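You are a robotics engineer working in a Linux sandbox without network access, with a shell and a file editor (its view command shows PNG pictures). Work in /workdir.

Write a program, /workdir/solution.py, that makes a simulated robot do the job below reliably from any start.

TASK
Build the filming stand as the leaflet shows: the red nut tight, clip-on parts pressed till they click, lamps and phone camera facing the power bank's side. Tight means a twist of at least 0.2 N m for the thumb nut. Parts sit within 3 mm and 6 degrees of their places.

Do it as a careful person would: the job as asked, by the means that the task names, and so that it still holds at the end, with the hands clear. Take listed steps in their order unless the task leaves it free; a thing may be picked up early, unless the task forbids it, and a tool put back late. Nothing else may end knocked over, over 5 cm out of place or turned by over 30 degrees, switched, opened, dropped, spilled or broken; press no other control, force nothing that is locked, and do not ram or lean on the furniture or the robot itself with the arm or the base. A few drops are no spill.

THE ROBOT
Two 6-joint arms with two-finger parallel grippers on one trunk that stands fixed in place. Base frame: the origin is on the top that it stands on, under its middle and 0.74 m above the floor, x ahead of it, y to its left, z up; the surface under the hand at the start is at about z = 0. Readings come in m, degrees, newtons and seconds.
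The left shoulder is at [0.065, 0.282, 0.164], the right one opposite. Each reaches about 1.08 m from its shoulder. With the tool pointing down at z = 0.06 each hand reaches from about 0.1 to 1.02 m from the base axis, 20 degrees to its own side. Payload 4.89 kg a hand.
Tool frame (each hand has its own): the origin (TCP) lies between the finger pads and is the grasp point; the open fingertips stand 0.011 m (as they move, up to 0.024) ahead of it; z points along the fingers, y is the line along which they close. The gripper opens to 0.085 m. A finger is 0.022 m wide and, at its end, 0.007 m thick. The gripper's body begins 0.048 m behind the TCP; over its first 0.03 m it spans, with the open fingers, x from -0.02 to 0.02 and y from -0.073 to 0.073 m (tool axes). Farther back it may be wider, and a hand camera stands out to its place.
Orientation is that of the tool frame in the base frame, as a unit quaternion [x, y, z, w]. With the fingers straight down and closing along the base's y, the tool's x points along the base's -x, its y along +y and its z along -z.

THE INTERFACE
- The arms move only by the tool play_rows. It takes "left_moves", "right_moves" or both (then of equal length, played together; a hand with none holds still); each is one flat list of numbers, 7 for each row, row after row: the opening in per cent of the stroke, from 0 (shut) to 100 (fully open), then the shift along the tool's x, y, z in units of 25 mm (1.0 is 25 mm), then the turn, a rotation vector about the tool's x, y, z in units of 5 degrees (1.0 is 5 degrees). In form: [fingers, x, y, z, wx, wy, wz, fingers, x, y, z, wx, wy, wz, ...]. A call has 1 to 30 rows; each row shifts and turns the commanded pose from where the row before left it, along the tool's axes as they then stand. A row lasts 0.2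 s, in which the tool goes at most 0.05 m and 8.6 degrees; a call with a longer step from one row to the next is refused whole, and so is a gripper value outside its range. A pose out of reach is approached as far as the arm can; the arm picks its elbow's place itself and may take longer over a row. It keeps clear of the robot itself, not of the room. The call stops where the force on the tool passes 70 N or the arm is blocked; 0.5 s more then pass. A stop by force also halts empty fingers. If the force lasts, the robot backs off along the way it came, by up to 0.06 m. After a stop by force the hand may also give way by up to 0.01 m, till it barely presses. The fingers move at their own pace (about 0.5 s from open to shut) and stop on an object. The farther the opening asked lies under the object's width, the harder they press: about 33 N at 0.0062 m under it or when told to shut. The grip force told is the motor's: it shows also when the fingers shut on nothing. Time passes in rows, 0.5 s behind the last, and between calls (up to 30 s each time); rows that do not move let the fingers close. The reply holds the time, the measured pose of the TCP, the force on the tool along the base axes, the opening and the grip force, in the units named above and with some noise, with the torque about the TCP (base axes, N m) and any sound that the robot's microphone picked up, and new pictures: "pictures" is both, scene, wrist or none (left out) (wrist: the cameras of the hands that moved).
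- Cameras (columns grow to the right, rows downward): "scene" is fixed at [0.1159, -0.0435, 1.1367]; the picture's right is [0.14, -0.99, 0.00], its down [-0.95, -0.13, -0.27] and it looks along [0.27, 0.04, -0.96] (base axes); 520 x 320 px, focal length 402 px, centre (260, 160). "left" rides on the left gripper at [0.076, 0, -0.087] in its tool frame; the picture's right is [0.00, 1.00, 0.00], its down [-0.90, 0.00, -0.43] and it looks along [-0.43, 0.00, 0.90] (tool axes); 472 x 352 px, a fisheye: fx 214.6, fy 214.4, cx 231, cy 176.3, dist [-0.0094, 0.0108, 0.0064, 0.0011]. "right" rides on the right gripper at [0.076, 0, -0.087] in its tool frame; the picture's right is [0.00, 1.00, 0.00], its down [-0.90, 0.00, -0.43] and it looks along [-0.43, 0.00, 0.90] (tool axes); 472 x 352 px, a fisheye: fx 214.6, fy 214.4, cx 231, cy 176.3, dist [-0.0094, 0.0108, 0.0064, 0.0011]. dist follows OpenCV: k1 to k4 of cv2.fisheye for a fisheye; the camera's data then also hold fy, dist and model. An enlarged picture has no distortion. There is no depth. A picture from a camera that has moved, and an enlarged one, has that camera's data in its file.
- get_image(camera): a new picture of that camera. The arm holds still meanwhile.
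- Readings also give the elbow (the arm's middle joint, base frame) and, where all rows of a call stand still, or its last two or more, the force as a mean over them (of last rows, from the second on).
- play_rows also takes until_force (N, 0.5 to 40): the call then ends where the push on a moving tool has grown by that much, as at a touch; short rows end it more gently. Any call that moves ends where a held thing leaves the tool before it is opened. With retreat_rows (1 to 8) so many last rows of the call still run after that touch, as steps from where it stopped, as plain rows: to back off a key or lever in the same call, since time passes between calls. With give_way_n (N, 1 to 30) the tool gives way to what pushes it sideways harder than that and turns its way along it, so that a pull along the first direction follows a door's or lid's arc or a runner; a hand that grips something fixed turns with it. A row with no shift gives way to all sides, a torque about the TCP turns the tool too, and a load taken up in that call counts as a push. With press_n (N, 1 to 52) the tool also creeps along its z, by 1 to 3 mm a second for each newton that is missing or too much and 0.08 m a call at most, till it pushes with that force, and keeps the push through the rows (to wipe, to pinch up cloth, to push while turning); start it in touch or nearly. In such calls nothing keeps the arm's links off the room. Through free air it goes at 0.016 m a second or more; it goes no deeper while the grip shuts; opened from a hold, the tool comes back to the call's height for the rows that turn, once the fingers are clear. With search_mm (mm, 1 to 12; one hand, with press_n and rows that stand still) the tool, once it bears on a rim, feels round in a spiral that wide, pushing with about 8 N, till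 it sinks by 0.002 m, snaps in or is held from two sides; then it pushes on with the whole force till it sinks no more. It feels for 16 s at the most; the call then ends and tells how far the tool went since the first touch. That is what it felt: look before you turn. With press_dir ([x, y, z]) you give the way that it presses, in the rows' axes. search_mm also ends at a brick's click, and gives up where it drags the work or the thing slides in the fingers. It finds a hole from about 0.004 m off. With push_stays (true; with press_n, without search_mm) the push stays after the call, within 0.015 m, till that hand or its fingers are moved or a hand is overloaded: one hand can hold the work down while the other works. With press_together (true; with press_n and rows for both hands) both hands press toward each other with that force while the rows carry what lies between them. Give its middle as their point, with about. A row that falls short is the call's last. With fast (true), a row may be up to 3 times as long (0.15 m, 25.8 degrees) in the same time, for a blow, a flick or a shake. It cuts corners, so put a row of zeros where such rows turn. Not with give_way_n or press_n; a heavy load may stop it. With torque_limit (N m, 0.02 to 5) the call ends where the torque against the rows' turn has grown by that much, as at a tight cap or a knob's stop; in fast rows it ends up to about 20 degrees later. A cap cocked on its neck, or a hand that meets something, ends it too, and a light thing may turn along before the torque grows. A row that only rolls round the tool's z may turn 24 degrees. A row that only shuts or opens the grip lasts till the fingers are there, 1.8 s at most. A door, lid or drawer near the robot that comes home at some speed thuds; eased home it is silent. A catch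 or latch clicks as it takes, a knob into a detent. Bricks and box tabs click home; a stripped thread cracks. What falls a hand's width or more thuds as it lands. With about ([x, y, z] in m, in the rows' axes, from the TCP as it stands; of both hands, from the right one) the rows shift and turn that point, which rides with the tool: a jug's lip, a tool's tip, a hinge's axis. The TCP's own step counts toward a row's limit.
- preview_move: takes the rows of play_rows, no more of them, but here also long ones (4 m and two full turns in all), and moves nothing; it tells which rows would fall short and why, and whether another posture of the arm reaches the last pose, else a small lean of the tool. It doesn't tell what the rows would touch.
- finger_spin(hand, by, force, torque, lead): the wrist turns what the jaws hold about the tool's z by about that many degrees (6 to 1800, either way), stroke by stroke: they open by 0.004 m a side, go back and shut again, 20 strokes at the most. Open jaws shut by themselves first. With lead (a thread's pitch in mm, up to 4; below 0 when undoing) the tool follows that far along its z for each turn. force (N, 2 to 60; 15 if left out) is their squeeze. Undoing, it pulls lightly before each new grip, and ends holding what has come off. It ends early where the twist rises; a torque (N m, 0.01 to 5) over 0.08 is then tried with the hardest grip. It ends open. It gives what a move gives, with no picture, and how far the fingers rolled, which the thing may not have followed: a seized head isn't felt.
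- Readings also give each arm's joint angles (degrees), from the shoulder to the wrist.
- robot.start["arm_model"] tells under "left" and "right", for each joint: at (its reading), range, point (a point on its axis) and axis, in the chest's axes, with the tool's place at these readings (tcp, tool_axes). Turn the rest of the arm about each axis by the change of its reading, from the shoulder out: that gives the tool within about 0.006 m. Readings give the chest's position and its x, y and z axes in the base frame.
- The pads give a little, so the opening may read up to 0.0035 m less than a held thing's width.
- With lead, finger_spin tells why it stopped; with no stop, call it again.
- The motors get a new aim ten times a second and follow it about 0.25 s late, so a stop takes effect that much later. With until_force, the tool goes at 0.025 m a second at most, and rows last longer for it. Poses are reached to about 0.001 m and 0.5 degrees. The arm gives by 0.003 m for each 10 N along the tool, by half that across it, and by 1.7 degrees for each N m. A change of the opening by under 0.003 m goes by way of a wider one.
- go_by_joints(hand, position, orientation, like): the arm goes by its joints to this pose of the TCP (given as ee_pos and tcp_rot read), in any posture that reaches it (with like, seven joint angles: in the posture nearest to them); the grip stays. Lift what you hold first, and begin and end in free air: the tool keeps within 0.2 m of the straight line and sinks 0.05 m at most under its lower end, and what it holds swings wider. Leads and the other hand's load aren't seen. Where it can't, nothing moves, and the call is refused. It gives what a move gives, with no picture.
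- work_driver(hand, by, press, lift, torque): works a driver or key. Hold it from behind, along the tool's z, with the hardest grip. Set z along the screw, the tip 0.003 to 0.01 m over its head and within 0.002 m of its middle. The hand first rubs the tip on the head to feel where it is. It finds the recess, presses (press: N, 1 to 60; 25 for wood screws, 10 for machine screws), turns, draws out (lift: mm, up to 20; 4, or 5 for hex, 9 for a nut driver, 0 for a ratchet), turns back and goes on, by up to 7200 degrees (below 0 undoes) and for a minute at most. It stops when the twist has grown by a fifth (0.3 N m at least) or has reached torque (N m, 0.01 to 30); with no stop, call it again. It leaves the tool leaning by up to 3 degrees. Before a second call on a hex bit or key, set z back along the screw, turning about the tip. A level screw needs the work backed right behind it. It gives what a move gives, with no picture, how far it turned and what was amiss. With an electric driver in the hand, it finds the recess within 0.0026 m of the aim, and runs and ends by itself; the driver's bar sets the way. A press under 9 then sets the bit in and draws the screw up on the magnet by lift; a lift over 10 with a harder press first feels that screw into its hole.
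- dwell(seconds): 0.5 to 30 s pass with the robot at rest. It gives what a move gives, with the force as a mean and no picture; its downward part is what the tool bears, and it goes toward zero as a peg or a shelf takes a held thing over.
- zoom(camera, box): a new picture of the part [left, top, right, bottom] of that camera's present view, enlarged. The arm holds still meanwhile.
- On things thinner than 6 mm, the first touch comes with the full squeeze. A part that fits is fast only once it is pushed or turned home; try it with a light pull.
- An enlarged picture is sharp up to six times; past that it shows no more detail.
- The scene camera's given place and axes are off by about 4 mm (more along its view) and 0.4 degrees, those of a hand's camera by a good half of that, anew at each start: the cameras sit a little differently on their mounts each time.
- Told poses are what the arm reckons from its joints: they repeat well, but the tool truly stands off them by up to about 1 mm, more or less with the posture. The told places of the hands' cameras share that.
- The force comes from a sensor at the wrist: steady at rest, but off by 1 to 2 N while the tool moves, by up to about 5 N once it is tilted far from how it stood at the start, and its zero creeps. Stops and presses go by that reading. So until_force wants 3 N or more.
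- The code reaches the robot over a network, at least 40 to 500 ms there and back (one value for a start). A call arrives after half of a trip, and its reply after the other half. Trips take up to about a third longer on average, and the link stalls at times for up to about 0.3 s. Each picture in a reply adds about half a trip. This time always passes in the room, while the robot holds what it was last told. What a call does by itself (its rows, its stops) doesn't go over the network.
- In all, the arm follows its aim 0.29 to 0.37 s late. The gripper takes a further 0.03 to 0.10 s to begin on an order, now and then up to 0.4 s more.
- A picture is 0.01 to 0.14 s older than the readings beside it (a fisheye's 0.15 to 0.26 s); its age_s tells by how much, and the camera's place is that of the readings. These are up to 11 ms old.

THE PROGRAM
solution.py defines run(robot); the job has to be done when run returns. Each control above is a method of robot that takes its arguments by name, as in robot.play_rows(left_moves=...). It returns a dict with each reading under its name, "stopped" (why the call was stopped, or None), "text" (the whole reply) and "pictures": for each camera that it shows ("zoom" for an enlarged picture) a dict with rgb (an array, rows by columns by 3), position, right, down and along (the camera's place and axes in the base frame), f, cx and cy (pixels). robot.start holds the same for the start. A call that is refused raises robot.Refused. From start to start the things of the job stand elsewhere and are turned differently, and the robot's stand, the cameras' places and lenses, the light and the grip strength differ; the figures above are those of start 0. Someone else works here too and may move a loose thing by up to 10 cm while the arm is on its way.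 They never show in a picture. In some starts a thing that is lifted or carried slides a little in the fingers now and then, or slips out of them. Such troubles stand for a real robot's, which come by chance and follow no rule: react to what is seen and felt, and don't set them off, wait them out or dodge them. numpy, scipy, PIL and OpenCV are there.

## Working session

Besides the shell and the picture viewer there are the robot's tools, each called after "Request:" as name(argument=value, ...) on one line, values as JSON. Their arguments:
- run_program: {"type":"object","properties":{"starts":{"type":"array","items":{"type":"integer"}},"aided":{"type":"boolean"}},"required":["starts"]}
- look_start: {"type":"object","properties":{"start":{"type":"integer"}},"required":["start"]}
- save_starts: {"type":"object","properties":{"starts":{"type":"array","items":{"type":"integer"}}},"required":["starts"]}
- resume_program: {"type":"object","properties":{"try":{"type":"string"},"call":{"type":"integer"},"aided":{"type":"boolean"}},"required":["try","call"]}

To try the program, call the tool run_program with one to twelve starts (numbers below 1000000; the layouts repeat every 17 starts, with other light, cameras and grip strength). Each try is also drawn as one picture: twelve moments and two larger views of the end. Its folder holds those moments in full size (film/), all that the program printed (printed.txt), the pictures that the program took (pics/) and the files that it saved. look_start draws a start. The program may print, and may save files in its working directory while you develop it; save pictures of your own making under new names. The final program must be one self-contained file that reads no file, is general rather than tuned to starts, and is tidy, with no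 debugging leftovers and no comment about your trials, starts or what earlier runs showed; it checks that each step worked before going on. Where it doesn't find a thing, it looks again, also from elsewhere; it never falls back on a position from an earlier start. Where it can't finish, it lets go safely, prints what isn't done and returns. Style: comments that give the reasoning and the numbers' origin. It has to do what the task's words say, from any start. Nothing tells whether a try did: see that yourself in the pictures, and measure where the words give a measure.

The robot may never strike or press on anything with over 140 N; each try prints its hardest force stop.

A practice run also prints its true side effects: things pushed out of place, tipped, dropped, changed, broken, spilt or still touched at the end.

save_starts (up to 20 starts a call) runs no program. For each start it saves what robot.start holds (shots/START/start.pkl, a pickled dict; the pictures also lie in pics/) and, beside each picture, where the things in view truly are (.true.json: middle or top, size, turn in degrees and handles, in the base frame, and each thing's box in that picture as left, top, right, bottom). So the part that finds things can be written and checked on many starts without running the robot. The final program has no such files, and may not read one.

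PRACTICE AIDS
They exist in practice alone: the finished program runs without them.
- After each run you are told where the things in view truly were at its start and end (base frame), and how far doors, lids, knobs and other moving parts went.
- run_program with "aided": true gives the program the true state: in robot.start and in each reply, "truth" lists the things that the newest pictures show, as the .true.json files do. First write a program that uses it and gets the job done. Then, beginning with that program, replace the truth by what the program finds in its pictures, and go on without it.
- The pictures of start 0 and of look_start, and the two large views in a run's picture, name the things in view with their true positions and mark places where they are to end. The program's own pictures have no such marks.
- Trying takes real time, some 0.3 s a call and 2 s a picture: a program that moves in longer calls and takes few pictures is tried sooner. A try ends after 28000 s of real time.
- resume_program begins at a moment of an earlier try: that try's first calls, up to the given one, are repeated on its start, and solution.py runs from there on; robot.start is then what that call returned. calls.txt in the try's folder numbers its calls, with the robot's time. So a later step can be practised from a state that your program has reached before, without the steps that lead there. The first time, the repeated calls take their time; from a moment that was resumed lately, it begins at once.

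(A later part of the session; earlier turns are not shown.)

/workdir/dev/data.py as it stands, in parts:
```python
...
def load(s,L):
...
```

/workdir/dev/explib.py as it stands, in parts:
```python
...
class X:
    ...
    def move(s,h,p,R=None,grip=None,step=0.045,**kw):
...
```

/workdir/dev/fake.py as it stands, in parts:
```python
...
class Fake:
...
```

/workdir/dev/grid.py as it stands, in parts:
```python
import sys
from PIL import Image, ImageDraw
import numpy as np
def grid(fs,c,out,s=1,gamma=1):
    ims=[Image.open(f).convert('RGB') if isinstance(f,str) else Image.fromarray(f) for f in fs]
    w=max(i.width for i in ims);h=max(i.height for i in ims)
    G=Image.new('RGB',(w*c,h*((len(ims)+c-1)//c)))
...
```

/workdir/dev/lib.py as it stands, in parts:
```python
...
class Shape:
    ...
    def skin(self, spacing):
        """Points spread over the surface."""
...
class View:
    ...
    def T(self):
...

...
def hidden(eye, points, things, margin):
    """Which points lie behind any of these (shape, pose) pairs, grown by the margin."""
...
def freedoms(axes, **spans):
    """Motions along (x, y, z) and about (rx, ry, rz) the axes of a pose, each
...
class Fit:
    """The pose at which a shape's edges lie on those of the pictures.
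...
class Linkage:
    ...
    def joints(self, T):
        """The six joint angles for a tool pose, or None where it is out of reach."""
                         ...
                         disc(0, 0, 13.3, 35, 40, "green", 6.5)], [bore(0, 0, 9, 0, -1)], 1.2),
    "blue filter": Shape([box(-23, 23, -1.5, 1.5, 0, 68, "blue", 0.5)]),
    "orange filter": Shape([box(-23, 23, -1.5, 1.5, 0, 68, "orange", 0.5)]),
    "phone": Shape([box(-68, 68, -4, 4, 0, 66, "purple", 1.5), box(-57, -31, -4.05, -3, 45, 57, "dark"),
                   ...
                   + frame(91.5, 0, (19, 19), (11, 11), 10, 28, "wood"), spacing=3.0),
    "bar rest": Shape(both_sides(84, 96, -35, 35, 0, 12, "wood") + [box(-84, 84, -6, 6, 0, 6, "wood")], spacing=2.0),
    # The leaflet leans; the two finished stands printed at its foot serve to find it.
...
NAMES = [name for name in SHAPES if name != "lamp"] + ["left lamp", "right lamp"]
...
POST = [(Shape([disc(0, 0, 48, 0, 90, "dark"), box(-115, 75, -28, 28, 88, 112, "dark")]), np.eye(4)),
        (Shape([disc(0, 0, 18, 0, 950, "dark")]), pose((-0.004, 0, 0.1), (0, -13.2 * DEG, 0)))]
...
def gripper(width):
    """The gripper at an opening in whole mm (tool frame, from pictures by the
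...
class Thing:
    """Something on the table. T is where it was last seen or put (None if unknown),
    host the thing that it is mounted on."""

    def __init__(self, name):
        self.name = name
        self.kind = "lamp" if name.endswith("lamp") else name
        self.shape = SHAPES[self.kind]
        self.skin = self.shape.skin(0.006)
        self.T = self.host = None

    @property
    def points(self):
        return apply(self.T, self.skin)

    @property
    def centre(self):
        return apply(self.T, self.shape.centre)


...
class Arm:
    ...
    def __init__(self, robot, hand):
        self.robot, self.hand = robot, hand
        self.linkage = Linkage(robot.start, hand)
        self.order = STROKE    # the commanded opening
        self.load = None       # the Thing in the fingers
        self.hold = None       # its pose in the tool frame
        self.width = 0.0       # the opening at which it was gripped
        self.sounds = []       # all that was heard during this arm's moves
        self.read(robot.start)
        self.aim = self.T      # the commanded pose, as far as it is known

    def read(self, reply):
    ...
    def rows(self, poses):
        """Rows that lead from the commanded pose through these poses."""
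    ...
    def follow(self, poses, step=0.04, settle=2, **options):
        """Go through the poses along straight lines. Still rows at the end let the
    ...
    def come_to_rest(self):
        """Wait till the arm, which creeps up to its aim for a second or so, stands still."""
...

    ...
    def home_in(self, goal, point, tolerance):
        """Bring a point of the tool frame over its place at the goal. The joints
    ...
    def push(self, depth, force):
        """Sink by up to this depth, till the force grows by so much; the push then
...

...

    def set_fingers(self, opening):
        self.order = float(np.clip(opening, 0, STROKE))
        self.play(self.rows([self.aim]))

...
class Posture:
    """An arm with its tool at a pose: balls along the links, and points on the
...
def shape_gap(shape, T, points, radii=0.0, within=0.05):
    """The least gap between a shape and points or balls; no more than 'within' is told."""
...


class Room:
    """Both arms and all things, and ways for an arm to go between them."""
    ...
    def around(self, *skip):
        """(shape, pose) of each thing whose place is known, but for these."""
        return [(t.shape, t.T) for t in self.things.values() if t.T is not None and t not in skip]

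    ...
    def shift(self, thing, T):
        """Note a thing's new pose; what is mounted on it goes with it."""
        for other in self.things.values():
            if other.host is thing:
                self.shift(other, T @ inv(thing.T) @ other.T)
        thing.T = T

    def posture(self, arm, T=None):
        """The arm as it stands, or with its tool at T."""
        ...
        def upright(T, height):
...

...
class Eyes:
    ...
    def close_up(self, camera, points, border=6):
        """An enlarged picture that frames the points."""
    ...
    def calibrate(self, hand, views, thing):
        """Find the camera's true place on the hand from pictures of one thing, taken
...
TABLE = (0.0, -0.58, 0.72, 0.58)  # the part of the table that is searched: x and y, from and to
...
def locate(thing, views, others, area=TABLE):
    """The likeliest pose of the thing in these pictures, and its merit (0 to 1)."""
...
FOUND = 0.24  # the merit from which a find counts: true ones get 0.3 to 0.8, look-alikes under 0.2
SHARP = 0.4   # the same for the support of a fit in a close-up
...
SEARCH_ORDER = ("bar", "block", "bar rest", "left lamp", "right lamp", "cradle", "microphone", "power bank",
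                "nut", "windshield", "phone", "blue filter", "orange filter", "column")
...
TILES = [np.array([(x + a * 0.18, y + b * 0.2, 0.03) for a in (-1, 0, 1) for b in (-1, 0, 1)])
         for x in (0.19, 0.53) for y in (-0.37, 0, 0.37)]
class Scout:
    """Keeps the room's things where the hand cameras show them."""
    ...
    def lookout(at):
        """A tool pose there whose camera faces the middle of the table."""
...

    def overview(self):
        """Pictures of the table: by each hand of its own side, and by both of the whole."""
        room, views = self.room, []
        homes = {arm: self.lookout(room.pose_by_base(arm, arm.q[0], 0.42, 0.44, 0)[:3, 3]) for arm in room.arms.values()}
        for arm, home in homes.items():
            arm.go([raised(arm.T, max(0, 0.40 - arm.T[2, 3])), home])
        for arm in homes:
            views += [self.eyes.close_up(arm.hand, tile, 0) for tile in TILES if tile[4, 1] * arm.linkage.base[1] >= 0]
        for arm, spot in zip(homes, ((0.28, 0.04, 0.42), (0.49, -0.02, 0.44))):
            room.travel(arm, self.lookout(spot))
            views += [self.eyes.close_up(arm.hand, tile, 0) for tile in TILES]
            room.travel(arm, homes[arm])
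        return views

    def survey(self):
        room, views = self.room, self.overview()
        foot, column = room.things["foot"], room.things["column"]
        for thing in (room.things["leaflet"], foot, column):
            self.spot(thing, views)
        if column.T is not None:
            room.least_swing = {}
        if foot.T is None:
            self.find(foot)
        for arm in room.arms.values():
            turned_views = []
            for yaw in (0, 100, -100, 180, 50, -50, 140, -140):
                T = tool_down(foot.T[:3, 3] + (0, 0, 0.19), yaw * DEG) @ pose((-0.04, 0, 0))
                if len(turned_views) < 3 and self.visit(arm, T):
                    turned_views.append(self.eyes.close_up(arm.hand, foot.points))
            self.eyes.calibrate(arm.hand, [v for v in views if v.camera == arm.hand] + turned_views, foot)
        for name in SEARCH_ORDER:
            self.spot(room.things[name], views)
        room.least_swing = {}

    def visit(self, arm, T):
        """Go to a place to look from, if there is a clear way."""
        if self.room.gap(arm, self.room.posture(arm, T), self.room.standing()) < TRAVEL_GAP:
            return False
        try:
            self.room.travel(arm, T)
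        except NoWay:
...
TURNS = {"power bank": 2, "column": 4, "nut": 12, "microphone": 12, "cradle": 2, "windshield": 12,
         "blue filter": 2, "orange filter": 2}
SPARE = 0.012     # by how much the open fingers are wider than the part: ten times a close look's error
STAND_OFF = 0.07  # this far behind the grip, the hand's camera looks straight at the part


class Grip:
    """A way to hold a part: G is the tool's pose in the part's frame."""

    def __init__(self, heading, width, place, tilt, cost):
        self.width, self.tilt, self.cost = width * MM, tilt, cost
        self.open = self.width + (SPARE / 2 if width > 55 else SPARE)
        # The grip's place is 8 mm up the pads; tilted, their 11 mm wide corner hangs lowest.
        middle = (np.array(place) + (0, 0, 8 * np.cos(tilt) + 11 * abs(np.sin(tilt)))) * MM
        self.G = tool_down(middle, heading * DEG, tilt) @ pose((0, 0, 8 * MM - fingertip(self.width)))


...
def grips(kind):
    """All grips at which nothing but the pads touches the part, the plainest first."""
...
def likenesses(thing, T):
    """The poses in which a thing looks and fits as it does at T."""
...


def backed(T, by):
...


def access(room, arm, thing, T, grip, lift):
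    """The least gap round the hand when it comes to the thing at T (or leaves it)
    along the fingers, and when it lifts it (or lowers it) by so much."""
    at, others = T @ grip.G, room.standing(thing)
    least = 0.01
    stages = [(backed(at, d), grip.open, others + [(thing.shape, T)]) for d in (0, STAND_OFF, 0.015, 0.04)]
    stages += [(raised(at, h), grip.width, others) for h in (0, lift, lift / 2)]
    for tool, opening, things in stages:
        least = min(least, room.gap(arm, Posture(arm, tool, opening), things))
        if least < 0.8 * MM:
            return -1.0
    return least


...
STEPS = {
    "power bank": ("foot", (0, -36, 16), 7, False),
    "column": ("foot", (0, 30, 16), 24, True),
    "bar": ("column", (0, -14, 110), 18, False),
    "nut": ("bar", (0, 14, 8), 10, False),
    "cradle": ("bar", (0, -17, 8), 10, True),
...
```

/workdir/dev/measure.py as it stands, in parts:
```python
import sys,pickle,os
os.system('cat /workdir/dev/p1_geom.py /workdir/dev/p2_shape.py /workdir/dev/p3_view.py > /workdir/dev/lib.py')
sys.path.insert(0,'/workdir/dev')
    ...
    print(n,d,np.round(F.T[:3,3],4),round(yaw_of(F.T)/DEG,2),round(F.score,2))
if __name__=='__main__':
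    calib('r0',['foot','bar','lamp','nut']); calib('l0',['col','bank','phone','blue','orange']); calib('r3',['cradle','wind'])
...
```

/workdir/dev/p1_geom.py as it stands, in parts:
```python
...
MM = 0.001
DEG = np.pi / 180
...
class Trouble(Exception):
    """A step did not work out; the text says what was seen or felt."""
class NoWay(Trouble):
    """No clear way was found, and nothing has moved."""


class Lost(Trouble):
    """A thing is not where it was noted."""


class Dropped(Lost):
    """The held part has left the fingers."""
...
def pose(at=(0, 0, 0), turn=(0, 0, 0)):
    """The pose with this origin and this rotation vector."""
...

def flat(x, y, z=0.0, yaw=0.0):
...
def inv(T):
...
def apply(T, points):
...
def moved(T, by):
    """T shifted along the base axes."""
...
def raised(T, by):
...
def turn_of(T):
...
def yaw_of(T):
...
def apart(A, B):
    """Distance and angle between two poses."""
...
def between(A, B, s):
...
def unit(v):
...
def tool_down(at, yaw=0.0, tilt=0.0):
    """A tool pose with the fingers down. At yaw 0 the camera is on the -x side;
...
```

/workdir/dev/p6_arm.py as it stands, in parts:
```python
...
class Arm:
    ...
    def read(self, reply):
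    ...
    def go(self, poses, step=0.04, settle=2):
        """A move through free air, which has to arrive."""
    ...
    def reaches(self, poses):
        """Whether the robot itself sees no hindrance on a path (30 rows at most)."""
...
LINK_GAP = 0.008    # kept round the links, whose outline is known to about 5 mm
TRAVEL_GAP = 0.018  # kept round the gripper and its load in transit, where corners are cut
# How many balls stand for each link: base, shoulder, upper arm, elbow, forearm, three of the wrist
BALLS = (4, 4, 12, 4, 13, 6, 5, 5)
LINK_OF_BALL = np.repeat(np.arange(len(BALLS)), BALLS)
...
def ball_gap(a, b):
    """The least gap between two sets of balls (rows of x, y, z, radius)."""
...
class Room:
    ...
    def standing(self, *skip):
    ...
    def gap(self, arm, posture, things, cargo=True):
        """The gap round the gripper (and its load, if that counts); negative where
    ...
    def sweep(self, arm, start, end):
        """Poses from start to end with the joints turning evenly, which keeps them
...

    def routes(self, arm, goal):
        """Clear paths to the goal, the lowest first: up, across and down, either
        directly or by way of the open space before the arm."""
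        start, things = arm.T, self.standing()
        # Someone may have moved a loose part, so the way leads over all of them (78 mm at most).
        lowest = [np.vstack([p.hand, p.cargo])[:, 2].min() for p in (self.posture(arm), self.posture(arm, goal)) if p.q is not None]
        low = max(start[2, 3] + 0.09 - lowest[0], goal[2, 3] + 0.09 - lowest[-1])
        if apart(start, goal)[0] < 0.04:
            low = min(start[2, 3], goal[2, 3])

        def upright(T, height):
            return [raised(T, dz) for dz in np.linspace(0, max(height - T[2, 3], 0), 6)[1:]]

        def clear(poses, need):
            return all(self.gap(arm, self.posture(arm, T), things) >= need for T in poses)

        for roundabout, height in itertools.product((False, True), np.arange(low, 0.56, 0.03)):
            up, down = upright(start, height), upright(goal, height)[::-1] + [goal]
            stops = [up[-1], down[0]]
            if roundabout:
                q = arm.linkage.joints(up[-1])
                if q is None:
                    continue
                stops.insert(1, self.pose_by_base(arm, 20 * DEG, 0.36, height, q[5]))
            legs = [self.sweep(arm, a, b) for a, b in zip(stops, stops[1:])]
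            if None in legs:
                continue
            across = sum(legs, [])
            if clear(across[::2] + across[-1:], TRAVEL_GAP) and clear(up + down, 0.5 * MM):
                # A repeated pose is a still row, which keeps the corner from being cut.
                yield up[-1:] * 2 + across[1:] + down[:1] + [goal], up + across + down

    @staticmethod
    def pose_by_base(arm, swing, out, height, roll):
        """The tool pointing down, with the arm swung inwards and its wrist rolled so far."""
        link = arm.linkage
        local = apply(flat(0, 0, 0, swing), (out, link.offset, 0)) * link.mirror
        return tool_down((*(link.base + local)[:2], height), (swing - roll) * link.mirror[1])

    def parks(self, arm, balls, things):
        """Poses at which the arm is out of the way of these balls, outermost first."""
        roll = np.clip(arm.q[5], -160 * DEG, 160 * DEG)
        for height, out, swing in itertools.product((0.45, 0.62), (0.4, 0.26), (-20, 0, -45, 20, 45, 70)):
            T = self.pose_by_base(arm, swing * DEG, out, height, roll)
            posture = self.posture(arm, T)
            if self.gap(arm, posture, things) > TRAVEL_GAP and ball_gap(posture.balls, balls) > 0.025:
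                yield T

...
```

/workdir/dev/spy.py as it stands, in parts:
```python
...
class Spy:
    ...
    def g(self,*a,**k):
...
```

```bash
cd /workdir/dev; python3 - <<'EOF'
import re
s=open('p6_arm.py').read()
a=s.index('    def routes(self, arm, goal):'); b=s.index('    @staticmethod\n    def pose_by_base')
s=s[:a]+'''    def routes(self, arm, goal):
        """Clear paths to the goal, each with the poses at which it was checked. First come
        those that go up, across and down, the lowest first; then roundabout ones."""
        start, things, dice = arm.T, self.standing(), np.random.default_rng(1)
        ends = [self.posture(arm), self.posture(arm, goal)]
        if self.gap(arm, ends[1], things) < 0.5 * MM:
            return
        # Someone may have moved a loose part, so the way leads over all of them.
        floor = 0.012 + max(t.shape.high[2] + 0.01 for t in self.things.values() if t.name in STEPS and not t.host)
        lows = [p.T[2, 3] + floor - np.vstack([p.hand, p.cargo])[:, 2].min() for p in ends]
        if apart(start, goal)[0] < 0.04:
            lows = [min(start[2, 3], goal[2, 3])] * 2

        def climb(T, height, slant):
            """Straight up or, by the slant's share, back along the fingers."""
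            way = (0, 0, 1 - slant) - slant * T[:3, 2]
            return [moved(T, way * dz / max(way[2], 0.4)) for dz in np.linspace(0, max(height - T[2, 3], 0), 6)[1:]]

        def clear(poses, need):
            return all(self.gap(arm, self.posture(arm, T), things) >= need for T in poses)

        def roundabout():
            roll = np.interp(dice.random(), (0, 1), (ends[0].q[5], ends[1].q[5]))
            via = self.pose_by_base(arm, *dice.uniform((0, 0.25, 0.25), (70 * DEG, 0.55, 0.5)), roll)
            return np.add(lows, dice.exponential(0.05, 2)), dice.integers(0, 3, 2) / 2, [via]

        plain = [((height, height), (0, 0), []) for height in np.arange(max(lows), 0.56, 0.03)]
        for heights, slants, vias in plain + [roundabout() for _ in range(60)]:
            up, down = climb(start, heights[0], slants[0]), climb(goal, heights[1], slants[1])[::-1] + [goal]
            stops = up[-1:] + vias + down[:1]
            legs = [self.sweep(arm, a, b) for a, b in zip(stops, stops[1:])]
            if None in legs:
                continue
            across = sum(legs, [])
            if clear(up[-1:] + down[:1] + across[::2], TRAVEL_GAP) and clear(up + down, 0.5 * MM):
                # A repeated pose is a still row, which keeps the corner from being cut.
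                yield up[-1:] * 2 + across[1:] + down[:1] + [goal], up + across + down

'''+s[b:]
a=s.index('    def parks(self')
s=s[:a]+'''    def parks(self, arm, balls):
        """Poses at which the arm is out of the way of these balls, the roomiest first."""
        roll, things, found = np.clip(arm.q[5], -160 * DEG, 160 * DEG), self.standing(), []
        for height, out, swing in itertools.product((0.45, 0.65), (0.4, 0.26), (-20, 0, -45, 20, 45, 70)):
            posture = self.posture(arm, self.pose_by_base(arm, swing * DEG, out, height, roll))
            if self.gap(arm, posture, things) > TRAVEL_GAP:
                found.append((min(ball_gap(posture.balls, balls), 0.07), posture.T))
        return [T for gap, T in sorted(found, key=lambda pair: -pair[0]) if gap > ARM_GAP + 0.01]

    def has_room(self, arm, postures):
        """Whether the other arm could stand clear of these postures."""
        other, balls = self.other(arm), np.vstack([p.balls for p in postures])
        return ball_gap(self.posture(other).balls, balls) > ARM_GAP + 0.01 or bool(self.parks(other, balls))

    def make_way(self, arm, poses, need=ARM_GAP):
        """Park the other arm if it is in the way of the tool at these poses; False if it can't be."""
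        other, postures = self.other(arm), [self.posture(arm, T) for T in poses]
        here = self.posture(arm).balls
        balls = np.vstack([p.balls for p in postures if p.q is not None])
        if ball_gap(self.posture(other).balls, balls) > need:
            return True
        for park in self.parks(other, np.vstack([balls, here]))[:3]:
            for path, checked in itertools.islice(self.routes(other, park), 3):
                if all(ball_gap(self.posture(other, T).balls, here) > ARM_GAP for T in checked) and other.reaches(path):
                    other.go(path)
                    return True
        return False

    def travel(self, arm, goal, then=()):
        """Take the tool to the goal. 'then' holds the poses that come after it,
        for which the other arm has to make way as well."""
        other, then = self.other(arm), list(then)
        for retreat in (False, True):
            # Where the arms block each other, this one first draws back to its own side.
            if retreat and not self.park(arm):
                break
            for k, (path, checked) in enumerate(self.routes(arm, goal)):
                poses = checked[::2] + [goal] + then
                if k % 4 == 0:
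                    free = self.make_way(arm, poses)
                else:
                    balls = self.posture(other).balls
                    free = all(p.q is None or ball_gap(p.balls, balls) > ARM_GAP for p in (self.posture(arm, T) for T in poses))
                if free and arm.reaches(path + then[:1]):
                    arm.go(path, step=0.035 if arm.load else 0.045)
                    return
        raise NoWay(f"the {arm.hand} arm finds no clear way to {np.round(goal[:3, 3], 2)}")

    def park(self, arm):
        """Take the arm up to its own side, past the other one; False if there is no way."""
        balls = self.posture(self.other(arm)).balls
        for park in self.parks(arm, balls)[:3]:
            for path, checked in self.routes(arm, park):
                if all(ball_gap(self.posture(arm, T).balls, balls) > ARM_GAP for T in checked) and arm.reaches(path):
                    arm.go(path, step=0.035)
                    return True
        return False


'''
s=s.replace('''TRAVEL_GAP = 0.018  # kept round the gripper and its load in transit, where corners are cut
''','''TRAVEL_GAP = 0.018  # kept round the gripper and its load in transit, where corners are cut
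ARM_GAP = 0.015     # kept between the arms
''')
open('p6_arm.py','w').write(s)
EOF
```

```text
(no output)
```

```bash
cd /workdir; python3 dev/grid.py /tmp/g.png 4 0.7 1 runs/021_start1/look{10,11,13,14,15,16,17,18}.jpg; cat dev/lv.py
```

```text
import sys,pickle; sys.path.insert(0,'/workdir/dev')
from lib import *
import lib as L, fake, dbg, grid
def view(f,screens=()):
    v=pickle.load(open(f,'rb')); T=v['told']
    w=View(dict(rgb=v['rgb'],position=T[:3,3],right=T[:3,0],down=T[:3,1],along=T[:3,2],f=v['f'],cx=v['centre'][0]+.5,cy=v['centre'][1]+.5),v['camera'],v['mounts'],screens)
    w.d=v
    if 'arms' in v:
        robot=fake.Fake(0,L); room=Room(robot); eyes=Eyes(room)
        for h,a in room.arms.items(): a.read(v['arms'][h])
        for n,T in v['things'].items(): room.things[n].T=T
        w.screens=eyes.screens(); w.room=room; w.arm=room.arms[v['camera']]; w.thing=room.things[v['name']]
    return w
def diff(A,B,axes=None):
    R=(A if axes is None else axes)[:3,:3]
    return f"{np.round(R.T@(B[:3,3]-A[:3,3])/MM,1)} {np.round(R.T@A[:3,:3]@turn_of(inv(A)@B)/DEG,1)}"
```

View /tmp/g.png

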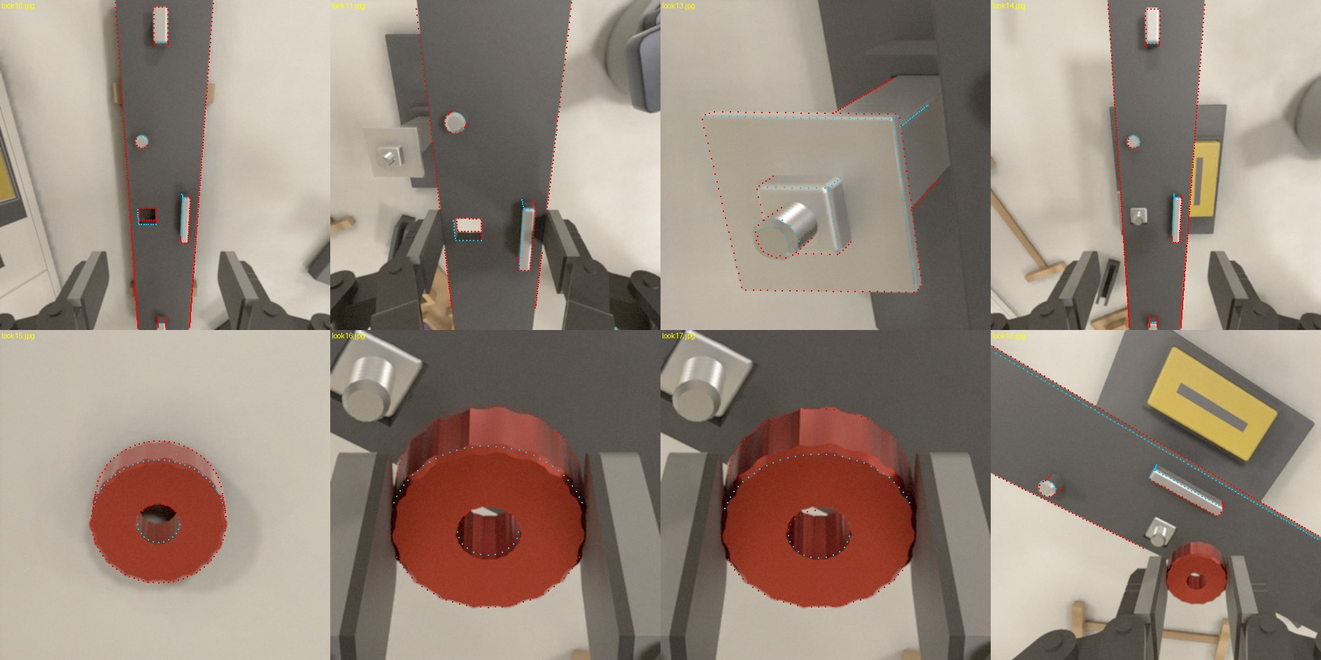

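```bash
cd /workdir/dev; python3 - <<'EOF'
s=open('p6_arm.py').read()
s=s.replace("arm.reaches(path + then[:1])","arm.reaches(path + then)")
s=s.replace('''floor = 0.012 + max(t.shape.high[2] + 0.01 for t in self.things.values() if t.name in STEPS and not t.host)''',
'''floor = 0.022 + max([0.07] + [self.things[name].shape.high[2] for name in STEPS if not self.things[name].host])''')
s=s.replace('''        self.hold = None       # its pose in the tool frame
        self.width = 0.0       # the opening at which it was gripped
''','''        self.hold = None       # its pose in the tool frame
        self.width = 0.0       # the opening at which it was gripped
''')
s=s.replace('''            self.aim = self.T
            raise Dropped(f"the {self.load.name} slipped out of the fingers")''','''            thing, self.load, self.aim = self.load, None, self.T
            thing.missing = True
            raise Trouble(f"the {thing.name} slipped out of the fingers")''')
s=s.replace('''for t in self.things.values() if t.T is not None and t not in skip]''','''for t in self.things.values() if not t.missing and t not in skip]''')
s=s.replace('''        thing.T = T

    def posture''','''        thing.T, thing.missing = T, False

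    def posture''')
s=s.replace('''    def set_fingers(self, opening):''','''    def feel_in(self):
        """From a touch on the rim, let the robot feel round for the hole."""
        self.play(self.rows([self.aim] * 2), press_n=8, search_mm=4, press_dir=[float(v) for v in -self.T[2, :3]])
        self.aim = self.T

    def set_fingers(self, opening):''')
open('p6_arm.py','w').write(s)

s=open('p1_geom.py').read()
a=s.index('class Lost(Trouble)'); b=s.index('# -----',a)
s=s[:a]+s[b:]
open('p1_geom.py','w').write(s)

s=open('p5_parts.py').read()
s=s.replace('''    """Something on the table. T is where it was last seen or put (None if unknown),
    host the thing that it is mounted on."""''','''    """Something on the table. T is where it was last seen or put, missing whether
    it has to be looked for, host the thing that it is mounted on."""''')
s=s.replace("        self.T = self.host = None\n","        self.T = self.host = None\n        self.missing = True\n")
open('p5_parts.py','w').write(s)

s=open('p9_scout.py').read()
a=s.index('    def overview(self)')
s=s[:a]+'''    def overview(self):
        """Pictures of the table: by each hand of its own side, and by both of the whole."""
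        room, views = self.room, []
        homes = {arm: self.lookout(room.pose_by_base(arm, arm.q[0], 0.42, 0.44, 0)[:3, 3]) for arm in room.arms.values()}
        for arm, home in homes.items():
            arm.go([raised(arm.T, max(0, 0.40 - arm.T[2, 3])), home])
            room.least_swing[arm] = min(room.least_swing[arm], arm.q[0] - 2 * DEG)
        for arm in homes:
            views += [self.eyes.close_up(arm.hand, tile, 0) for tile in TILES if tile[4, 1] * arm.linkage.base[1] >= 0]
        for arm, spot in zip(homes, ((0.28, 0.04, 0.42), (0.49, -0.02, 0.44))):
            if self.visit(arm, self.lookout(spot)):
                views += [self.eyes.close_up(arm.hand, tile, 0) for tile in TILES]
                self.visit(arm, homes[arm])
        return views

    def survey(self):
        room, views = self.room, self.overview()
        foot = room.things["foot"]
        for name in ("leaflet", "foot"):
            self.spot(room.things[name], views)
        if self.spot(room.things["column"], views):
            room.least_swing = {}
        if foot.missing:
            self.find(foot)
        for arm in room.arms.values():
            turned_views = []
            for yaw in (0, 100, -100, 180, 50, -50, 140, -140):
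                T = tool_down(foot.T[:3, 3] + (0, 0, 0.19), yaw * DEG) @ pose((-0.04, 0, 0))
                if len(turned_views) < 3 and self.visit(arm, T):
                    turned_views.append(self.eyes.close_up(arm.hand, foot.points))
            self.eyes.calibrate(arm.hand, [v for v in views if v.camera == arm.hand] + turned_views, foot)
        for name in SEARCH_ORDER:
            self.spot(room.things[name], views)
        for name in SEARCH_ORDER:
            if room.things[name].missing and name in STEPS:
                self.find(room.things[name])
        room.least_swing = {}

    def visit(self, arm, T):
        """Go to a place to look from, if there is a clear way."""
        if self.room.gap(arm, self.room.posture(arm, T), self.room.standing()) < TRAVEL_GAP:
            return False
        try:
            self.room.travel(arm, T)
        except NoWay:
            return False
        return True

    def spot(self, thing, views, area=TABLE):
        merit, T = locate(thing, views, self.room.around(thing), area)
        if merit >= FOUND:
            self.room.shift(thing, T)
        return merit >= FOUND

    def circle(self, centre):
        """Pictures of the table within 17 cm of a point, from up to three sides."""
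        patch = np.array([(centre[0] + a, centre[1] + b, 0.03) for a in (-0.17, 0, 0.17) for b in (-0.17, 0, 0.17)])
        arms = sorted(self.room.arms.values(), key=lambda arm: (arm.load is not None, -centre[1] * arm.linkage.base[1]))
        views = []
        for side in (0, 120, -120):
            for arm, height, turn in itertools.product(arms, (0.27, 0.34), (0, 40, -40)):
                if self.visit(arm, flat(*centre, 0, (side + turn) * DEG) @ tool_down((-0.055, 0, height), 0, 15 * DEG)):
                    views.append(self.eyes.close_up(arm.hand, patch, 0))
                    break
        return views

    def find(self, thing):
        """Look for a missing thing: about its last place first, then all over the table."""
        centres = [tile[4, :2] for tile in TILES]
        if thing.T is not None:
            centres.sort(key=lambda centre: np.linalg.norm(centre - thing.centre[:2]))
            centres.insert(0, thing.centre[:2])
        for centre in centres:
            views = self.circle(centre)
            if views and self.spot(thing, views, (*np.maximum(centre - 0.24, TABLE[:2]), *np.minimum(centre + 0.24, TABLE[2:]))):
                return
        raise Lost(f"the {thing.name} is nowhere to be seen")

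    def look(self, arm, thing, focus):
        """Close-ups of a thing about a point of it: of a large one a wide and a narrow one."""
        distance = np.linalg.norm(thing.points - focus, axis=1)
        reaches = (0.13, 0.035) if thing.shape.reach > 0.09 else (0.13,)
        return [self.eyes.close_up(arm.hand, thing.points[distance < reach]) for reach in reaches]

    def fit(self, thing, views, axes=None, searched=3, **spans):
        """Fit a thing to pictures, within these spans of its noted pose: along and
        about the given axes, or else the level ones that lie along the thing."""
        axes = pose(thing.centre, (0, 0, yaw_of(thing.T)) if axes is None else turn_of(axes))
        if thing.shape.round.all() and abs(axes[:3, 2] @ thing.T[:3, 2]) > 0.9:
            searched -= "rz" in list(spans)[:searched]
            spans.pop("rz", None)
        return Fit(thing.shape, thing.T, views, freedoms(axes, **spans), self.room.around(thing), searched)

    def confirm(self, arm, thing, focus=None):
        """Set a standing thing's pose right by a close look; False if it isn't there."""
        spans = dict(x=0.006, y=0.006, rz=min(0.006 / thing.shape.reach, 12 * DEG), z=0.0005)
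        if thing.kind == "bar":  # it may lie askew on its rest, and has some play on the column
            spans.update(rz=4 * DEG, z=0.002, rx=3 * DEG, ry=1 * DEG)
        fit = self.fit(thing, self.look(arm, thing, thing.centre if focus is None else focus), **spans)
        if fit.support >= SHARP:
            self.room.shift(thing, fit.T)
        return fit.support >= SHARP

    def look_in_hand(self, arm):
        """Note how the held part sits; False if it can't be made out.

        One picture tells distance badly (1 to 2 mm), so the hold that follows from
        the grip stays unless the part has slid and another fits clearly better."""
        thing, views = arm.load, self.look(arm, arm.load, arm.load.centre)
        kept = self.fit(thing, views, arm.T, x=0.6 * MM, y=0.4 * MM, z=0.2 * MM, ry=0.2 * DEG)
        free = self.fit(thing, views, arm.T, 4, x=0.008, z=0.008, ry=12 * DEG, y=0.6 * MM, rx=0.5 * DEG, rz=0.5 * DEG)
        best = free if free.score > kept.score + 0.12 else kept
        if best.support >= SHARP:
            arm.hold, thing.T = inv(arm.T) @ best.T, best.T
        return best.support >= SHARP


'''
open('p9_scout.py','w').write(s)

s=open('p1_geom.py').read()
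s=s.replace('''    """No clear way was found, and nothing has moved."""

''','''    """No clear way was found."""


class Lost(Trouble):
    """A thing was looked for all over the table in vain."""

''')
open('p1_geom.py','w').write(s)

s=open('q1_plan.py').read()
a=s.index('def access(')
s=s[:a]+'''def access(room, arm, thing, T, G, width, lift):
    """The least gap round the hand when it comes to the thing at T (or leaves it) along
    the fingers, and when it lifts it (or lowers it) by so much. G is the tool's pose on it."""
    at, others = T @ G, room.standing(thing)
    least = 0.01
    stages = [(backed(at, d), opened(width), others + [(thing.shape, T)]) for d in (0, STAND_OFF, 0.015, 0.04)]
    stages += [(raised(at, h), width, others) for h in (0, lift, lift / 2)]
    for tool, opening, things in stages:
        least = min(least, room.gap(arm, Posture(arm, tool, opening), things))
        if least < 0.8 * MM:
            return -1.0
    # From there the part has to get away, straight up or back along the fingers.
    ways = [[move(raised(at, lift), d) for d in (0.03, 0.06)] for move in (raised, backed)]
    free = any(all(room.gap(arm, Posture(arm, tool, width, thing, inv(G)), others) > 0.002 for tool in way) for way in ways)
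    return least if free else -1.0


def berths(room, arm, thing, T, G, width, lift):
    """Those of the poses like T at which the hand has access to the thing, as (effort, pose, joints).
    Room round the fingers counts most, then a posture well within the joints' ranges."""
    found = []
    for S in likenesses(thing, T):
        gap = access(room, arm, thing, S, G, width, lift)
        if gap > 0:
            q = arm.linkage.joints(S @ G)
            found.append((abs(q[5]) / 2 + 1.5 * abs(q[0]) - gap / MM, S, q))
    return found


def roomy(room, arm, tool, width):
    """Whether the other arm can keep clear of a grip with the tool at this pose."""
    return room.has_room(arm, [Posture(arm, backed(tool, d), opened(width)) for d in (0, STAND_OFF)])


def plans(room, thing, source, goal, lift, most=np.inf):
    """Ways to take a thing from one pose to another in one grip that costs no more than
    the most, the best first: (arm, grip, its pose at the source, at the goal)."""
    for _, group in itertools.groupby([g for g in grips(thing.kind) if g.cost <= most], key=lambda g: g.cost):
        found = []
        for grip, arm in itertools.product(group, room.arms.values()):
            starts = berths(room, arm, thing, source, grip.G, grip.width, LIFT)
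            ends = berths(room, arm, thing, goal, grip.G, grip.width, lift) if starts else []
            found += [(a + b + np.abs(qa - qb).max(), arm, grip, A, B)
                      for (a, A, qa), (b, B, qb) in itertools.product(starts, ends)]
        for _, arm, grip, A, B in sorted(found, key=lambda plan: plan[0])[:12]:
            if roomy(room, arm, A @ grip.G, grip.width) and roomy(room, arm, B @ grip.G, grip.width):
                yield arm, grip, A, B


def free_spots(room, thing, keep_clear):
    """Upright poses on the open table for a thing, the roomiest first. keep_clear
    holds points that will be taken later."""
    points = np.vstack([keep_clear] + [t.points for t in room.things.values() if not t.missing and t is not thing])
    points = points[::3] * (1, 1, 0) + (0, 0, 0.002)
    found = []
    for x, y in itertools.product(np.arange(0.24, 0.57, 0.04), np.arange(-0.44, 0.45, 0.04)):
        for yaw in np.arange(0, 360 / TURNS.get(thing.kind, 1), 45):
            T = flat(x, y, 0, yaw * DEG)
            found.append((shape_gap(thing.shape, T, points, within=0.09) - 0.03 * np.hypot(x - 0.42, y), T))
    return [T for merit, T in sorted(found, key=lambda pair: -pair[0]) if merit > 0.01]


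'''
s=s.replace('''        self.open = self.width + (SPARE / 2 if width > 55 else SPARE)
''','')
s=s.replace('''SPARE = 0.012     # by how much the open fingers are wider than the part: ten times a close look's error
STAND_OFF = 0.07  # this far behind the grip, the hand's camera looks straight at the part
''','''STAND_OFF = 0.07  # this far behind the grip, the hand's camera looks straight at the part
LIFT = 0.03       # takes a part out of the block's 18 mm deep slots


def opened(width):
    """The opening for a part of this width: 6 mm a side to spare, many times a close look's
    error; half of that at the bar, which may lie askew with one edge on the table."""
    return width + (0.006 if width > 0.055 else 0.012)
''')
open('q1_plan.py','w').write(s)

s=open('q2_build.py').read()
a=s.index('PITCH = ')
s=s[:a].rstrip('\n')+'''
ABOVE = 0.025    # a part is brought this far over its seat's rim for the last look
PITCH = 0.00125  # the stud's thread is M8; six turns take the nut down by 7.6 mm
TIGHT = 0.25     # N m: a quarter more than asked, and just under what the pads can hold
TRIES = 8


class Builder:
    def __init__(self, robot):
        self.robot, self.room = robot, Room(robot)
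        self.scout, self.things = Scout(self.room), self.room.things

    def seat(self, thing):
        """Where a part belongs; its host need not be in place yet."""
        host = self.things[STEPS[thing.name][0]]
        return (host.T if host.host or host.name == "foot" else self.seat(host)) @ pose(np.array(STEPS[thing.name][1]) * MM)

    def clicks(self):
        """How many catches are shut, by what was heard: each snaps shut and pops open."""
        sounds = sum((arm.sounds for arm in self.room.arms.values()), [])
        return sounds.count("snap") - sounds.count("pop")

    # ---- Taking a part and putting it down

    def direct(self, thing, source, most=np.inf):
        """Plans from a pose to the part's seat. The wrist can only spin a nut that it holds upright."""
        lift = STEPS[thing.name][2] * MM + ABOVE
        return plans(self.room, thing, source, self.seat(thing), lift, 0 if thing.kind == "nut" else most)

    def spots(self, thing):
        bar = self.things["bar"]
        return free_spots(self.room, thing, apply(self.seat(bar), bar.skin))

    def take(self, thing, direct=True):
        """Pick a part up with a grip that serves at its seat or else on the open table."""
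        staged = (plan for spot in self.spots(thing)[:12:4] for plan in plans(self.room, thing, thing.T, spot, LIFT))
        for arm, grip, A, B in itertools.chain(itertools.islice(self.direct(thing, thing.T), 6 * direct),
                                               itertools.islice(staged, 6)):
            thing.T = A
            arm.set_fingers(opened(grip.width))
            self.room.make_way(arm, [backed(S @ grip.G, d) for S in (A, B) for d in (0, STAND_OFF)], 2 * ARM_GAP)
            try:
                self.room.travel(arm, backed(A @ grip.G, STAND_OFF), then=[A @ grip.G])
            except NoWay:
                continue
            self.grasp(arm, thing, grip)
            return arm
        raise NoWay(f"no hand can get at the {thing.name}")

    def grasp(self, arm, thing, grip):
        """Look at the part from close by, grip it and lift it off its place."""
        thing.missing = not self.scout.confirm(arm, thing)
        if thing.missing:
            raise Trouble(f"the {thing.name} is no longer where it was")
        if access(self.room, arm, thing, thing.T, grip.G, grip.width, LIFT) < 0:
            raise Trouble(f"the {thing.name} stands otherwise than was planned for")
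        at = thing.T @ grip.G
        arm.home_in(backed(at, 0.04), (0, 0, 0), 0.6 * MM)
        if arm.follow([arm.aim @ inv(arm.T) @ at], until_force=5) and apart(arm.T, at)[0] > 1.5 * MM:
            arm.go([backed(arm.T, STAND_OFF)])
            thing.missing = True
            raise Trouble(f"the fingers met something on the way to the {thing.name}")
        arm.set_fingers(0)
        arm.come_to_rest()
        width = arm.opening
        if abs(width - grip.width) > min(0.002, grip.width / 2):
            self.let_go(arm, grip.width)
            thing.missing = True
            raise Trouble(f"the fingers closed to {width / MM:.0f} mm at the {thing.name}")
        # The pads have centred the part and squared it up.
        off = apply(inv(arm.T), at[:3, 3]) * (1, 0, 1)
        arm.load, arm.hold, arm.width = thing, pose(off) @ inv(grip.G), width
        arm.go([raised(arm.aim, LIFT)], step=0.005)

    @staticmethod
    def let_go(arm, width):
        arm.load = None
        arm.set_fingers(opened(width))
        arm.go([backed(arm.aim, STAND_OFF)], step=0.015)

    def reachable(self, arm, goal, lift):
        """The poses like the goal to which the hand can bring its load, the easiest first."""
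        found = berths(self.room, arm, arm.load, goal, inv(arm.hold), arm.width, lift)
        found.sort(key=lambda berth: berth[0] + np.abs(berth[2] - arm.q).max())
        return [S for _, S, _ in found if roomy(self.room, arm, S @ inv(arm.hold), arm.width)]

    def put_down(self, arm):
        """Stand the held part on the open table, if possible where a plain grip leads on to its seat."""
        thing, spots = arm.load, self.spots(arm.load)[:60:3]
        handy = (spot for spot in spots if any(True for _ in self.direct(thing, spot, 1)))
        for spot in itertools.chain(handy, spots):
            for S in self.reachable(arm, spot, LIFT)[:1]:
                try:
                    self.room.travel(arm, raised(S @ inv(arm.hold), LIFT), then=[S @ inv(arm.hold)])
                except NoWay:
                    continue
                self.scout.look_in_hand(arm)
                arm.go([raised(S @ inv(arm.hold), 0.01)], step=0.01)
                arm.push(0.02, 3.5)
                self.let_go(arm, arm.width)
                thing.T = flat(*thing.T[:2, 3], 0, yaw_of(thing.T))
                return
        raise NoWay(f"there is no room to put the {thing.name} down")

    # ---- Mounting a part

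    def vantages(self, arm, over):
        """Poses beside the one over the seat from which the camera sees the seat past
        the held part, and from which the hand can slide across."""
        room, thing, things = self.room, arm.load, self.room.standing()
        host, _, depth, _ = STEPS[thing.name]
        seat = apply(self.seat(thing), [(0, 0, depth * MM * k) for k in (0.5, 1)])
        across = unit(over[:3, 1] * (1, 1, 0))
        away = unit(np.cross(across, (0, 0, 1)))
        for back, side in ((25, 0), (0, 40), (0, -40), (45, 0), (25, 55), (25, -55), (0, 20), (0, -20), (0, 0)):
            T = moved(over, (back * away + side * across) * MM)
            in_view = [(thing.shape, T @ arm.hold), (gripper(round(arm.width / MM))[0], T)] + room.standing(self.things[host])
            eye = apply(T, self.scout.eyes.in_tool[arm.hand][:3, 3])
            if (abs(side) + back < 25 or not hidden(eye, seat, in_view, 0.002).any()) and all(
                    room.gap(arm, room.posture(arm, between(T, over, s)), things) > 0.003 for s in (0, 0.5)):
                yield T

    def offer(self, arm, turn):
        """Bring the held part just over its seat, by a close look at both.
        Returns the tool's pose at which the part is home."""
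        thing = arm.load
        host, depth = self.things[STEPS[thing.name][0]], STEPS[thing.name][2] * MM

        def home():
            return self.seat(thing) @ turn @ inv(arm.hold)

        looks = 0
        for T in itertools.islice(self.vantages(arm, raised(home(), depth + ABOVE)), 4):
            try:
                self.room.travel(arm, T, then=[raised(home(), depth), home()])
            except NoWay:
                continue
            looks += 1
            if self.scout.look_in_hand(arm) and self.scout.confirm(arm, host, self.seat(thing)[:3, 3]):
                arm.go([raised(home(), depth + ABOVE)], step=0.01, settle=1)
                arm.home_in(raised(home(), depth + 0.004), arm.hold[:3, 3], 0.3 * MM)
                return home()
        if not looks:
            raise NoWay(f"there is no clear way to the place of the {thing.name}")
        self.things["foot"].missing = True
        raise Trouble(f"the {thing.name} and its place can't be made out")

    def insert(self, arm, home):
        """Lower the part into its seat, and press it till it clicks if it clips on."""
        thing, clicks = arm.load, self.clicks()
        _, _, depth, clips = STEPS[thing.name]
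        # The nut sinks by 2.4 mm onto the stud's tip, and from there goes down by turning.
        near = depth - 1.2 if thing.kind == "nut" else 2
        for felt, force in ((False, 3.5), (False, 6), (False, 9), (False, 13), (True, 6), (False, 13)):
            if felt:
                arm.feel_in()
            arm.push(arm.T[2, 3] - home[2, 3] + 0.007, force)
            short = (arm.T[2, 3] - home[2, 3]) / MM
            if short < near and (self.clicks() > clicks or not clips):
                return
        arm.go([raised(arm.T, (depth - short) * MM + ABOVE)], step=0.005)
        raise Trouble(f"the {thing.name} stopped {short:.0f} mm short of its seat")

    def screw_down(self, arm, home):
        """Run the nut down in strokes of the wrist and tighten it."""
        arm.load, start, turns = None, arm.T[:3, 3], 0.0
        # Opened by more than 2.5 mm a side, the fingers' corners would catch the cradle's rail.
        opening = 0.032

        def leeway():
            return np.array(arm.reply[arm.hand + " joints allow a turn about the tool's z of"]) * DEG

        def grip_anew(back):
            # The commanded pose drifts by about 1 mm a stroke; the nut's place follows from the turns.
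            arm.set_fingers(opening)
            arm.roll(back, 23 * DEG)
            place = (*start[:2], max(start[2] - turns * PITCH, home[2, 3]))
            arm.follow([moved(arm.aim, place - arm.T[:3, 3])], settle=1)
            arm.set_fingers(0)

        while True:
            stroke = leeway().max() - 10 * DEG
            if arm.roll(stroke, 14 * DEG, PITCH, torque_limit=0.08):
                break
            turns += stroke / (2 * np.pi)
            if turns > 12:
                break
            grip_anew(leeway().min() + 10 * DEG)
        if leeway().max() < 70 * DEG:
            grip_anew(-80 * DEG)
        twist = 0
        for _ in range(30):
            arm.roll(2 * DEG, 2 * DEG)
            twist = max(twist, arm.twist)
            if twist > TIGHT:
                break
        # The twist turns the column by its play of 2 degrees and out of its catch in the foot.
        arm.roll(-2.5 * DEG, 2.5 * DEG)
        arm.push(0.006, 7)
        arm.set_fingers(opening)
        if twist < 0.21:
            raise Trouble(f"the nut took a twist of {twist:.2f} N m only")

    def install(self, arm):
        """Mount the held part; False if it can't be done with this grip."""
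        thing = arm.load
        host, _, depth, _ = STEPS[thing.name]
        if thing.kind == "nut" and (np.hypot(*arm.hold[:2, 3]) > MM or arm.hold[2, 2] > -np.cos(5 * DEG)):
            return False
        for S in self.reachable(arm, self.seat(thing), depth * MM + ABOVE)[:3]:
            try:
                home = self.offer(arm, inv(self.seat(thing)) @ S)
                break
            except NoWay:
                continue
        else:
            return False
        self.insert(arm, home)
        if thing.kind == "nut":
            self.room.make_way(arm, [home @ flat(0, 0, 0, a) for a in np.arange(0, 360, 30) * DEG])
            self.screw_down(arm, home)
        self.let_go(arm, arm.width)
        thing.T, thing.host = self.seat(thing), self.things[host]
        return True

    def persist(self, thing, action):
        """Try an action on a part till it returns True, looking anew for what went missing."""
        for _ in range(TRIES):
            try:
                for other in (self.things["foot"], thing):
                    if other.missing:
                        self.scout.find(other)
                if action(next((arm for arm in self.room.arms.values() if arm.load), None)):
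                    return
            except Lost:
                raise
            except Trouble as trouble:
                print(f"Trying again: {trouble}.")
        raise Trouble(f"{TRIES} tries at the {thing.name} failed")

    def mount(self, thing):
        def action(holder):
            arm = holder or self.take(thing)
            return self.install(arm) or self.put_down(arm)

        self.persist(thing, action)

    def move_aside(self, thing):
        self.persist(thing, lambda holder: self.put_down(holder or self.take(thing, direct=False)) or True)

    def hemmed_in(self):
        """The loose parts that the stand, once it has grown, would leave no fair grip on."""
        loose = [self.things[name] for name in STEPS if not self.things[name].host]
        places, seats, found = [t.T for t in loose], [self.seat(t) for t in loose], []
        for thing, seat in zip(loose, seats):
            near = shape_gap(thing.shape, thing.T, self.things["bar"].points * (1, 1, 0), within=0.15) < 0.15
            if near and self.things["bar"] in loose[:loose.index(thing)] and not any(True for _ in self.direct(thing, thing.T, 2)):
                found.append(thing)
            thing.T = seat
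        for thing, place in zip(loose, places):
            thing.T = place
        return found

    def build(self):
        self.scout.survey()
        for name in STEPS:
            if name == "bar":
                for thing in self.hemmed_in():
                    self.move_aside(thing)
            self.mount(self.things[name])


'''
open('q2_build.py','w').write(s)
EOF
cat > /workdir/dev/flow.py <<'EOF'
"""Whole job offline: kinematics only, vision and contact stubbed. flow.py layouts... (>=100: random layouts)"""
import sys,time,pickle,traceback; sys.path.insert(0,'/workdir/dev')
import lib as L, fake, numpy as np
from lib import *
LAY=pickle.load(open('/workdir/dev/layouts.pkl','rb'))
def layout(s):
    if s<100: return dict(LAY[s])
    rng=np.random.default_rng(s); base=dict(LAY[s%17]); out={n:base[n] for n in ('leaflet','bar','bar rest','block','phone','blue filter','orange filter')}
    th={n:Thing(n) for n in NAMES}
    for n in ['foot']+[n for n in base if n not in out and n!='foot']:
        for k in range(5000):
            T=flat(rng.uniform(.15,.35),rng.uniform(-.1,.1),0,rng.uniform(-3.14,3.14)) if n=='foot' else flat(rng.uniform(.1,.56),rng.uniform(-.48,.48),0,rng.uniform(-3.14,3.14))
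            pts=np.vstack([apply(W,th[m].skin) for m,W in out.items()]+[apply(W,sh.skin(.01)) for sh,W in POST[:1]])*(1,1,0)+(0,0,.002)
            p=apply(T,th[n].skin)
            if shape_gap(th[n].shape,T,pts,within=.05)>(0.02 if k<2000 else 0.005) and np.hypot(p[:,0]-.06,abs(p[:,1])-.42).min()>(0.24 if n=='column' else 0.095): break
        out[n]=T
    return out
def play(s,tweak=None):
    robot=fake.Fake(s%17,L); truth=layout(s); notes=[]
    if tweak: tweak(truth)
    class S(Scout):
        def spot(self,th,views,area=TABLE): self.room.shift(th,truth[th.name]); return True
        def confirm(self,*a): return True
        def look_in_hand(self,arm): return True
    class B(Builder):
        def grasp(self,arm,th,grip):
            notes.append(f'{th.name[:6]}:{arm.hand[0]}{grip.width/MM:.0f}'+(f'/{grip.tilt/DEG:.0f}' if grip.tilt else ''))
            robot.width[arm.hand]=grip.width; Builder.grasp(self,arm,th,grip)
        def let_go(self,arm,w): Builder.let_go(arm,w); robot.width[arm.hand]=0
        def insert(self,arm,home): arm.follow([home])
        def screw_down(self,arm,home): pass
        def put_down(self,arm):
            notes.append('DOWN'); push=arm.push; arm.push=lambda d,f: push(0.01,f); r=Builder.put_down(self,arm); del arm.push; return r
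    L.print=lambda *a: notes.append('!!'+' '.join(map(str,a)))
    b=B(robot); b.scout=S(b.room); b.scout.eyes.calibrate=lambda *a: None; t0=time.time()
    try: b.build()
    except Trouble as e: notes.append(f'*** {e}')
    except Exception: notes.append(traceback.format_exc())
    print(s,f'{time.time()-t0:.0f}s calls {robot.calls}',' '.join(notes),flush=True)
    return b
if __name__=='__main__':
    for s in map(int,sys.argv[1:]): play(s)
EOF
cd /workdir; dev/build.sh; (python3 dev/flow.py 0 1 2 3 4 5 6 7 8 > /tmp/a.txt 2>&1 &  python3 dev/flow.py 9 10 11 12 13 14 15 16 > /tmp/b.txt 2>&1; wait); cat /tmp/a.txt /tmp/b.txt
```

```text
Still running in the background as job /tmp/bash_jobs.1000/451724a8fa5d (pid 4429).
```

```bash
cat /tmp/a.txt /tmp/b.txt; ps aux | grep flow.py | head; nproc; uptime
```

```text
0 17s calls 306 power :l44 column:l36 bar:l56 nut:r27 cradle:r20 microp:r16 left l:l54 right :r54 windsh:l32 blue f:l3 orange:l3 phone:l8
1 19s calls 304 power :r44 column:l36 bar:r56 nut:r27 cradle:l20 microp:r16 left l:r54 right :r54 windsh:r32/15 blue f:l3 orange:l3 phone:l8
2 18s calls 307 power :r44/15 column:l36 bar:r56 nut:r27 cradle:r20 microp:l16/15 left l:r54 right :r54 windsh:l32 blue f:l3 orange:l3 phone:l8
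3 17s calls 309 power :r44 column:l36 bar:r56 nut:l27 cradle:l20/-15 microp:r16 left l:l54 right :r54 windsh:r32/-15 blue f:l3 orange:l3 phone:l8
4 18s calls 308 power :r44 column:l36 bar:r56 nut:l27 cradle:l20/-45 microp:r16 left l:l54 right :r54 windsh:r32 blue f:l3 orange:l3 phone:l8
5 21s calls 328 power :l44 column:l36 nut:r27 DOWN bar:r56 nut:r27 cradle:l20 microp:r16 left l:l54 right :l54 windsh:r32 blue f:l3 orange:l3 phone:l8
6 19s calls 307 power :r44 column:l36 bar:r56 nut:r27 cradle:l20 microp:r16 left l:l54/15 right :r54 windsh:r32 blue f:l3 orange:l3 phone:l8
7 18s calls 300 power :l44 column:l36 bar:r56 nut:r27 cradle:r20 microp:r16/-15 left l:r54 right :r54 windsh:r32/15 blue f:l3 orange:l3 phone:l8
8 16s calls 297 power :l44 column:l36 bar:l56 nut:r27 cradle:r20 microp:r16 left l:l54 right :r54 windsh:r32 blue f:l3 orange:l3 phone:l8
9 19s calls 304 power :l44 column:l36 bar:r56 nut:r27 cradle:r20/30 microp:r16 left l:r54 right :r54 windsh:r32 blue f:l3 orange:r3 phone:l8
10 23s calls 307 power :l44/-15 column:l36 bar:l56 nut:r27 cradle:r20 microp:l16/15 left l:r54 right :r54 windsh:r32 blue f:l3 orange:l3 phone:l8
11 18s calls 309 power :r44/-15 column:l36 bar:r56 nut:r27 cradle:r20 microp:l16 left l:r54 right :l54 windsh:r32 blue f:l3 orange:l3 phone:l8
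agent     4463  0.0  0.0   4320  2652 ?        S    14:21   0:00 grep flow.py
2
 14:21:49 up  5:39,  0 users,  load average: 1.00, 1.00, 0.86
```

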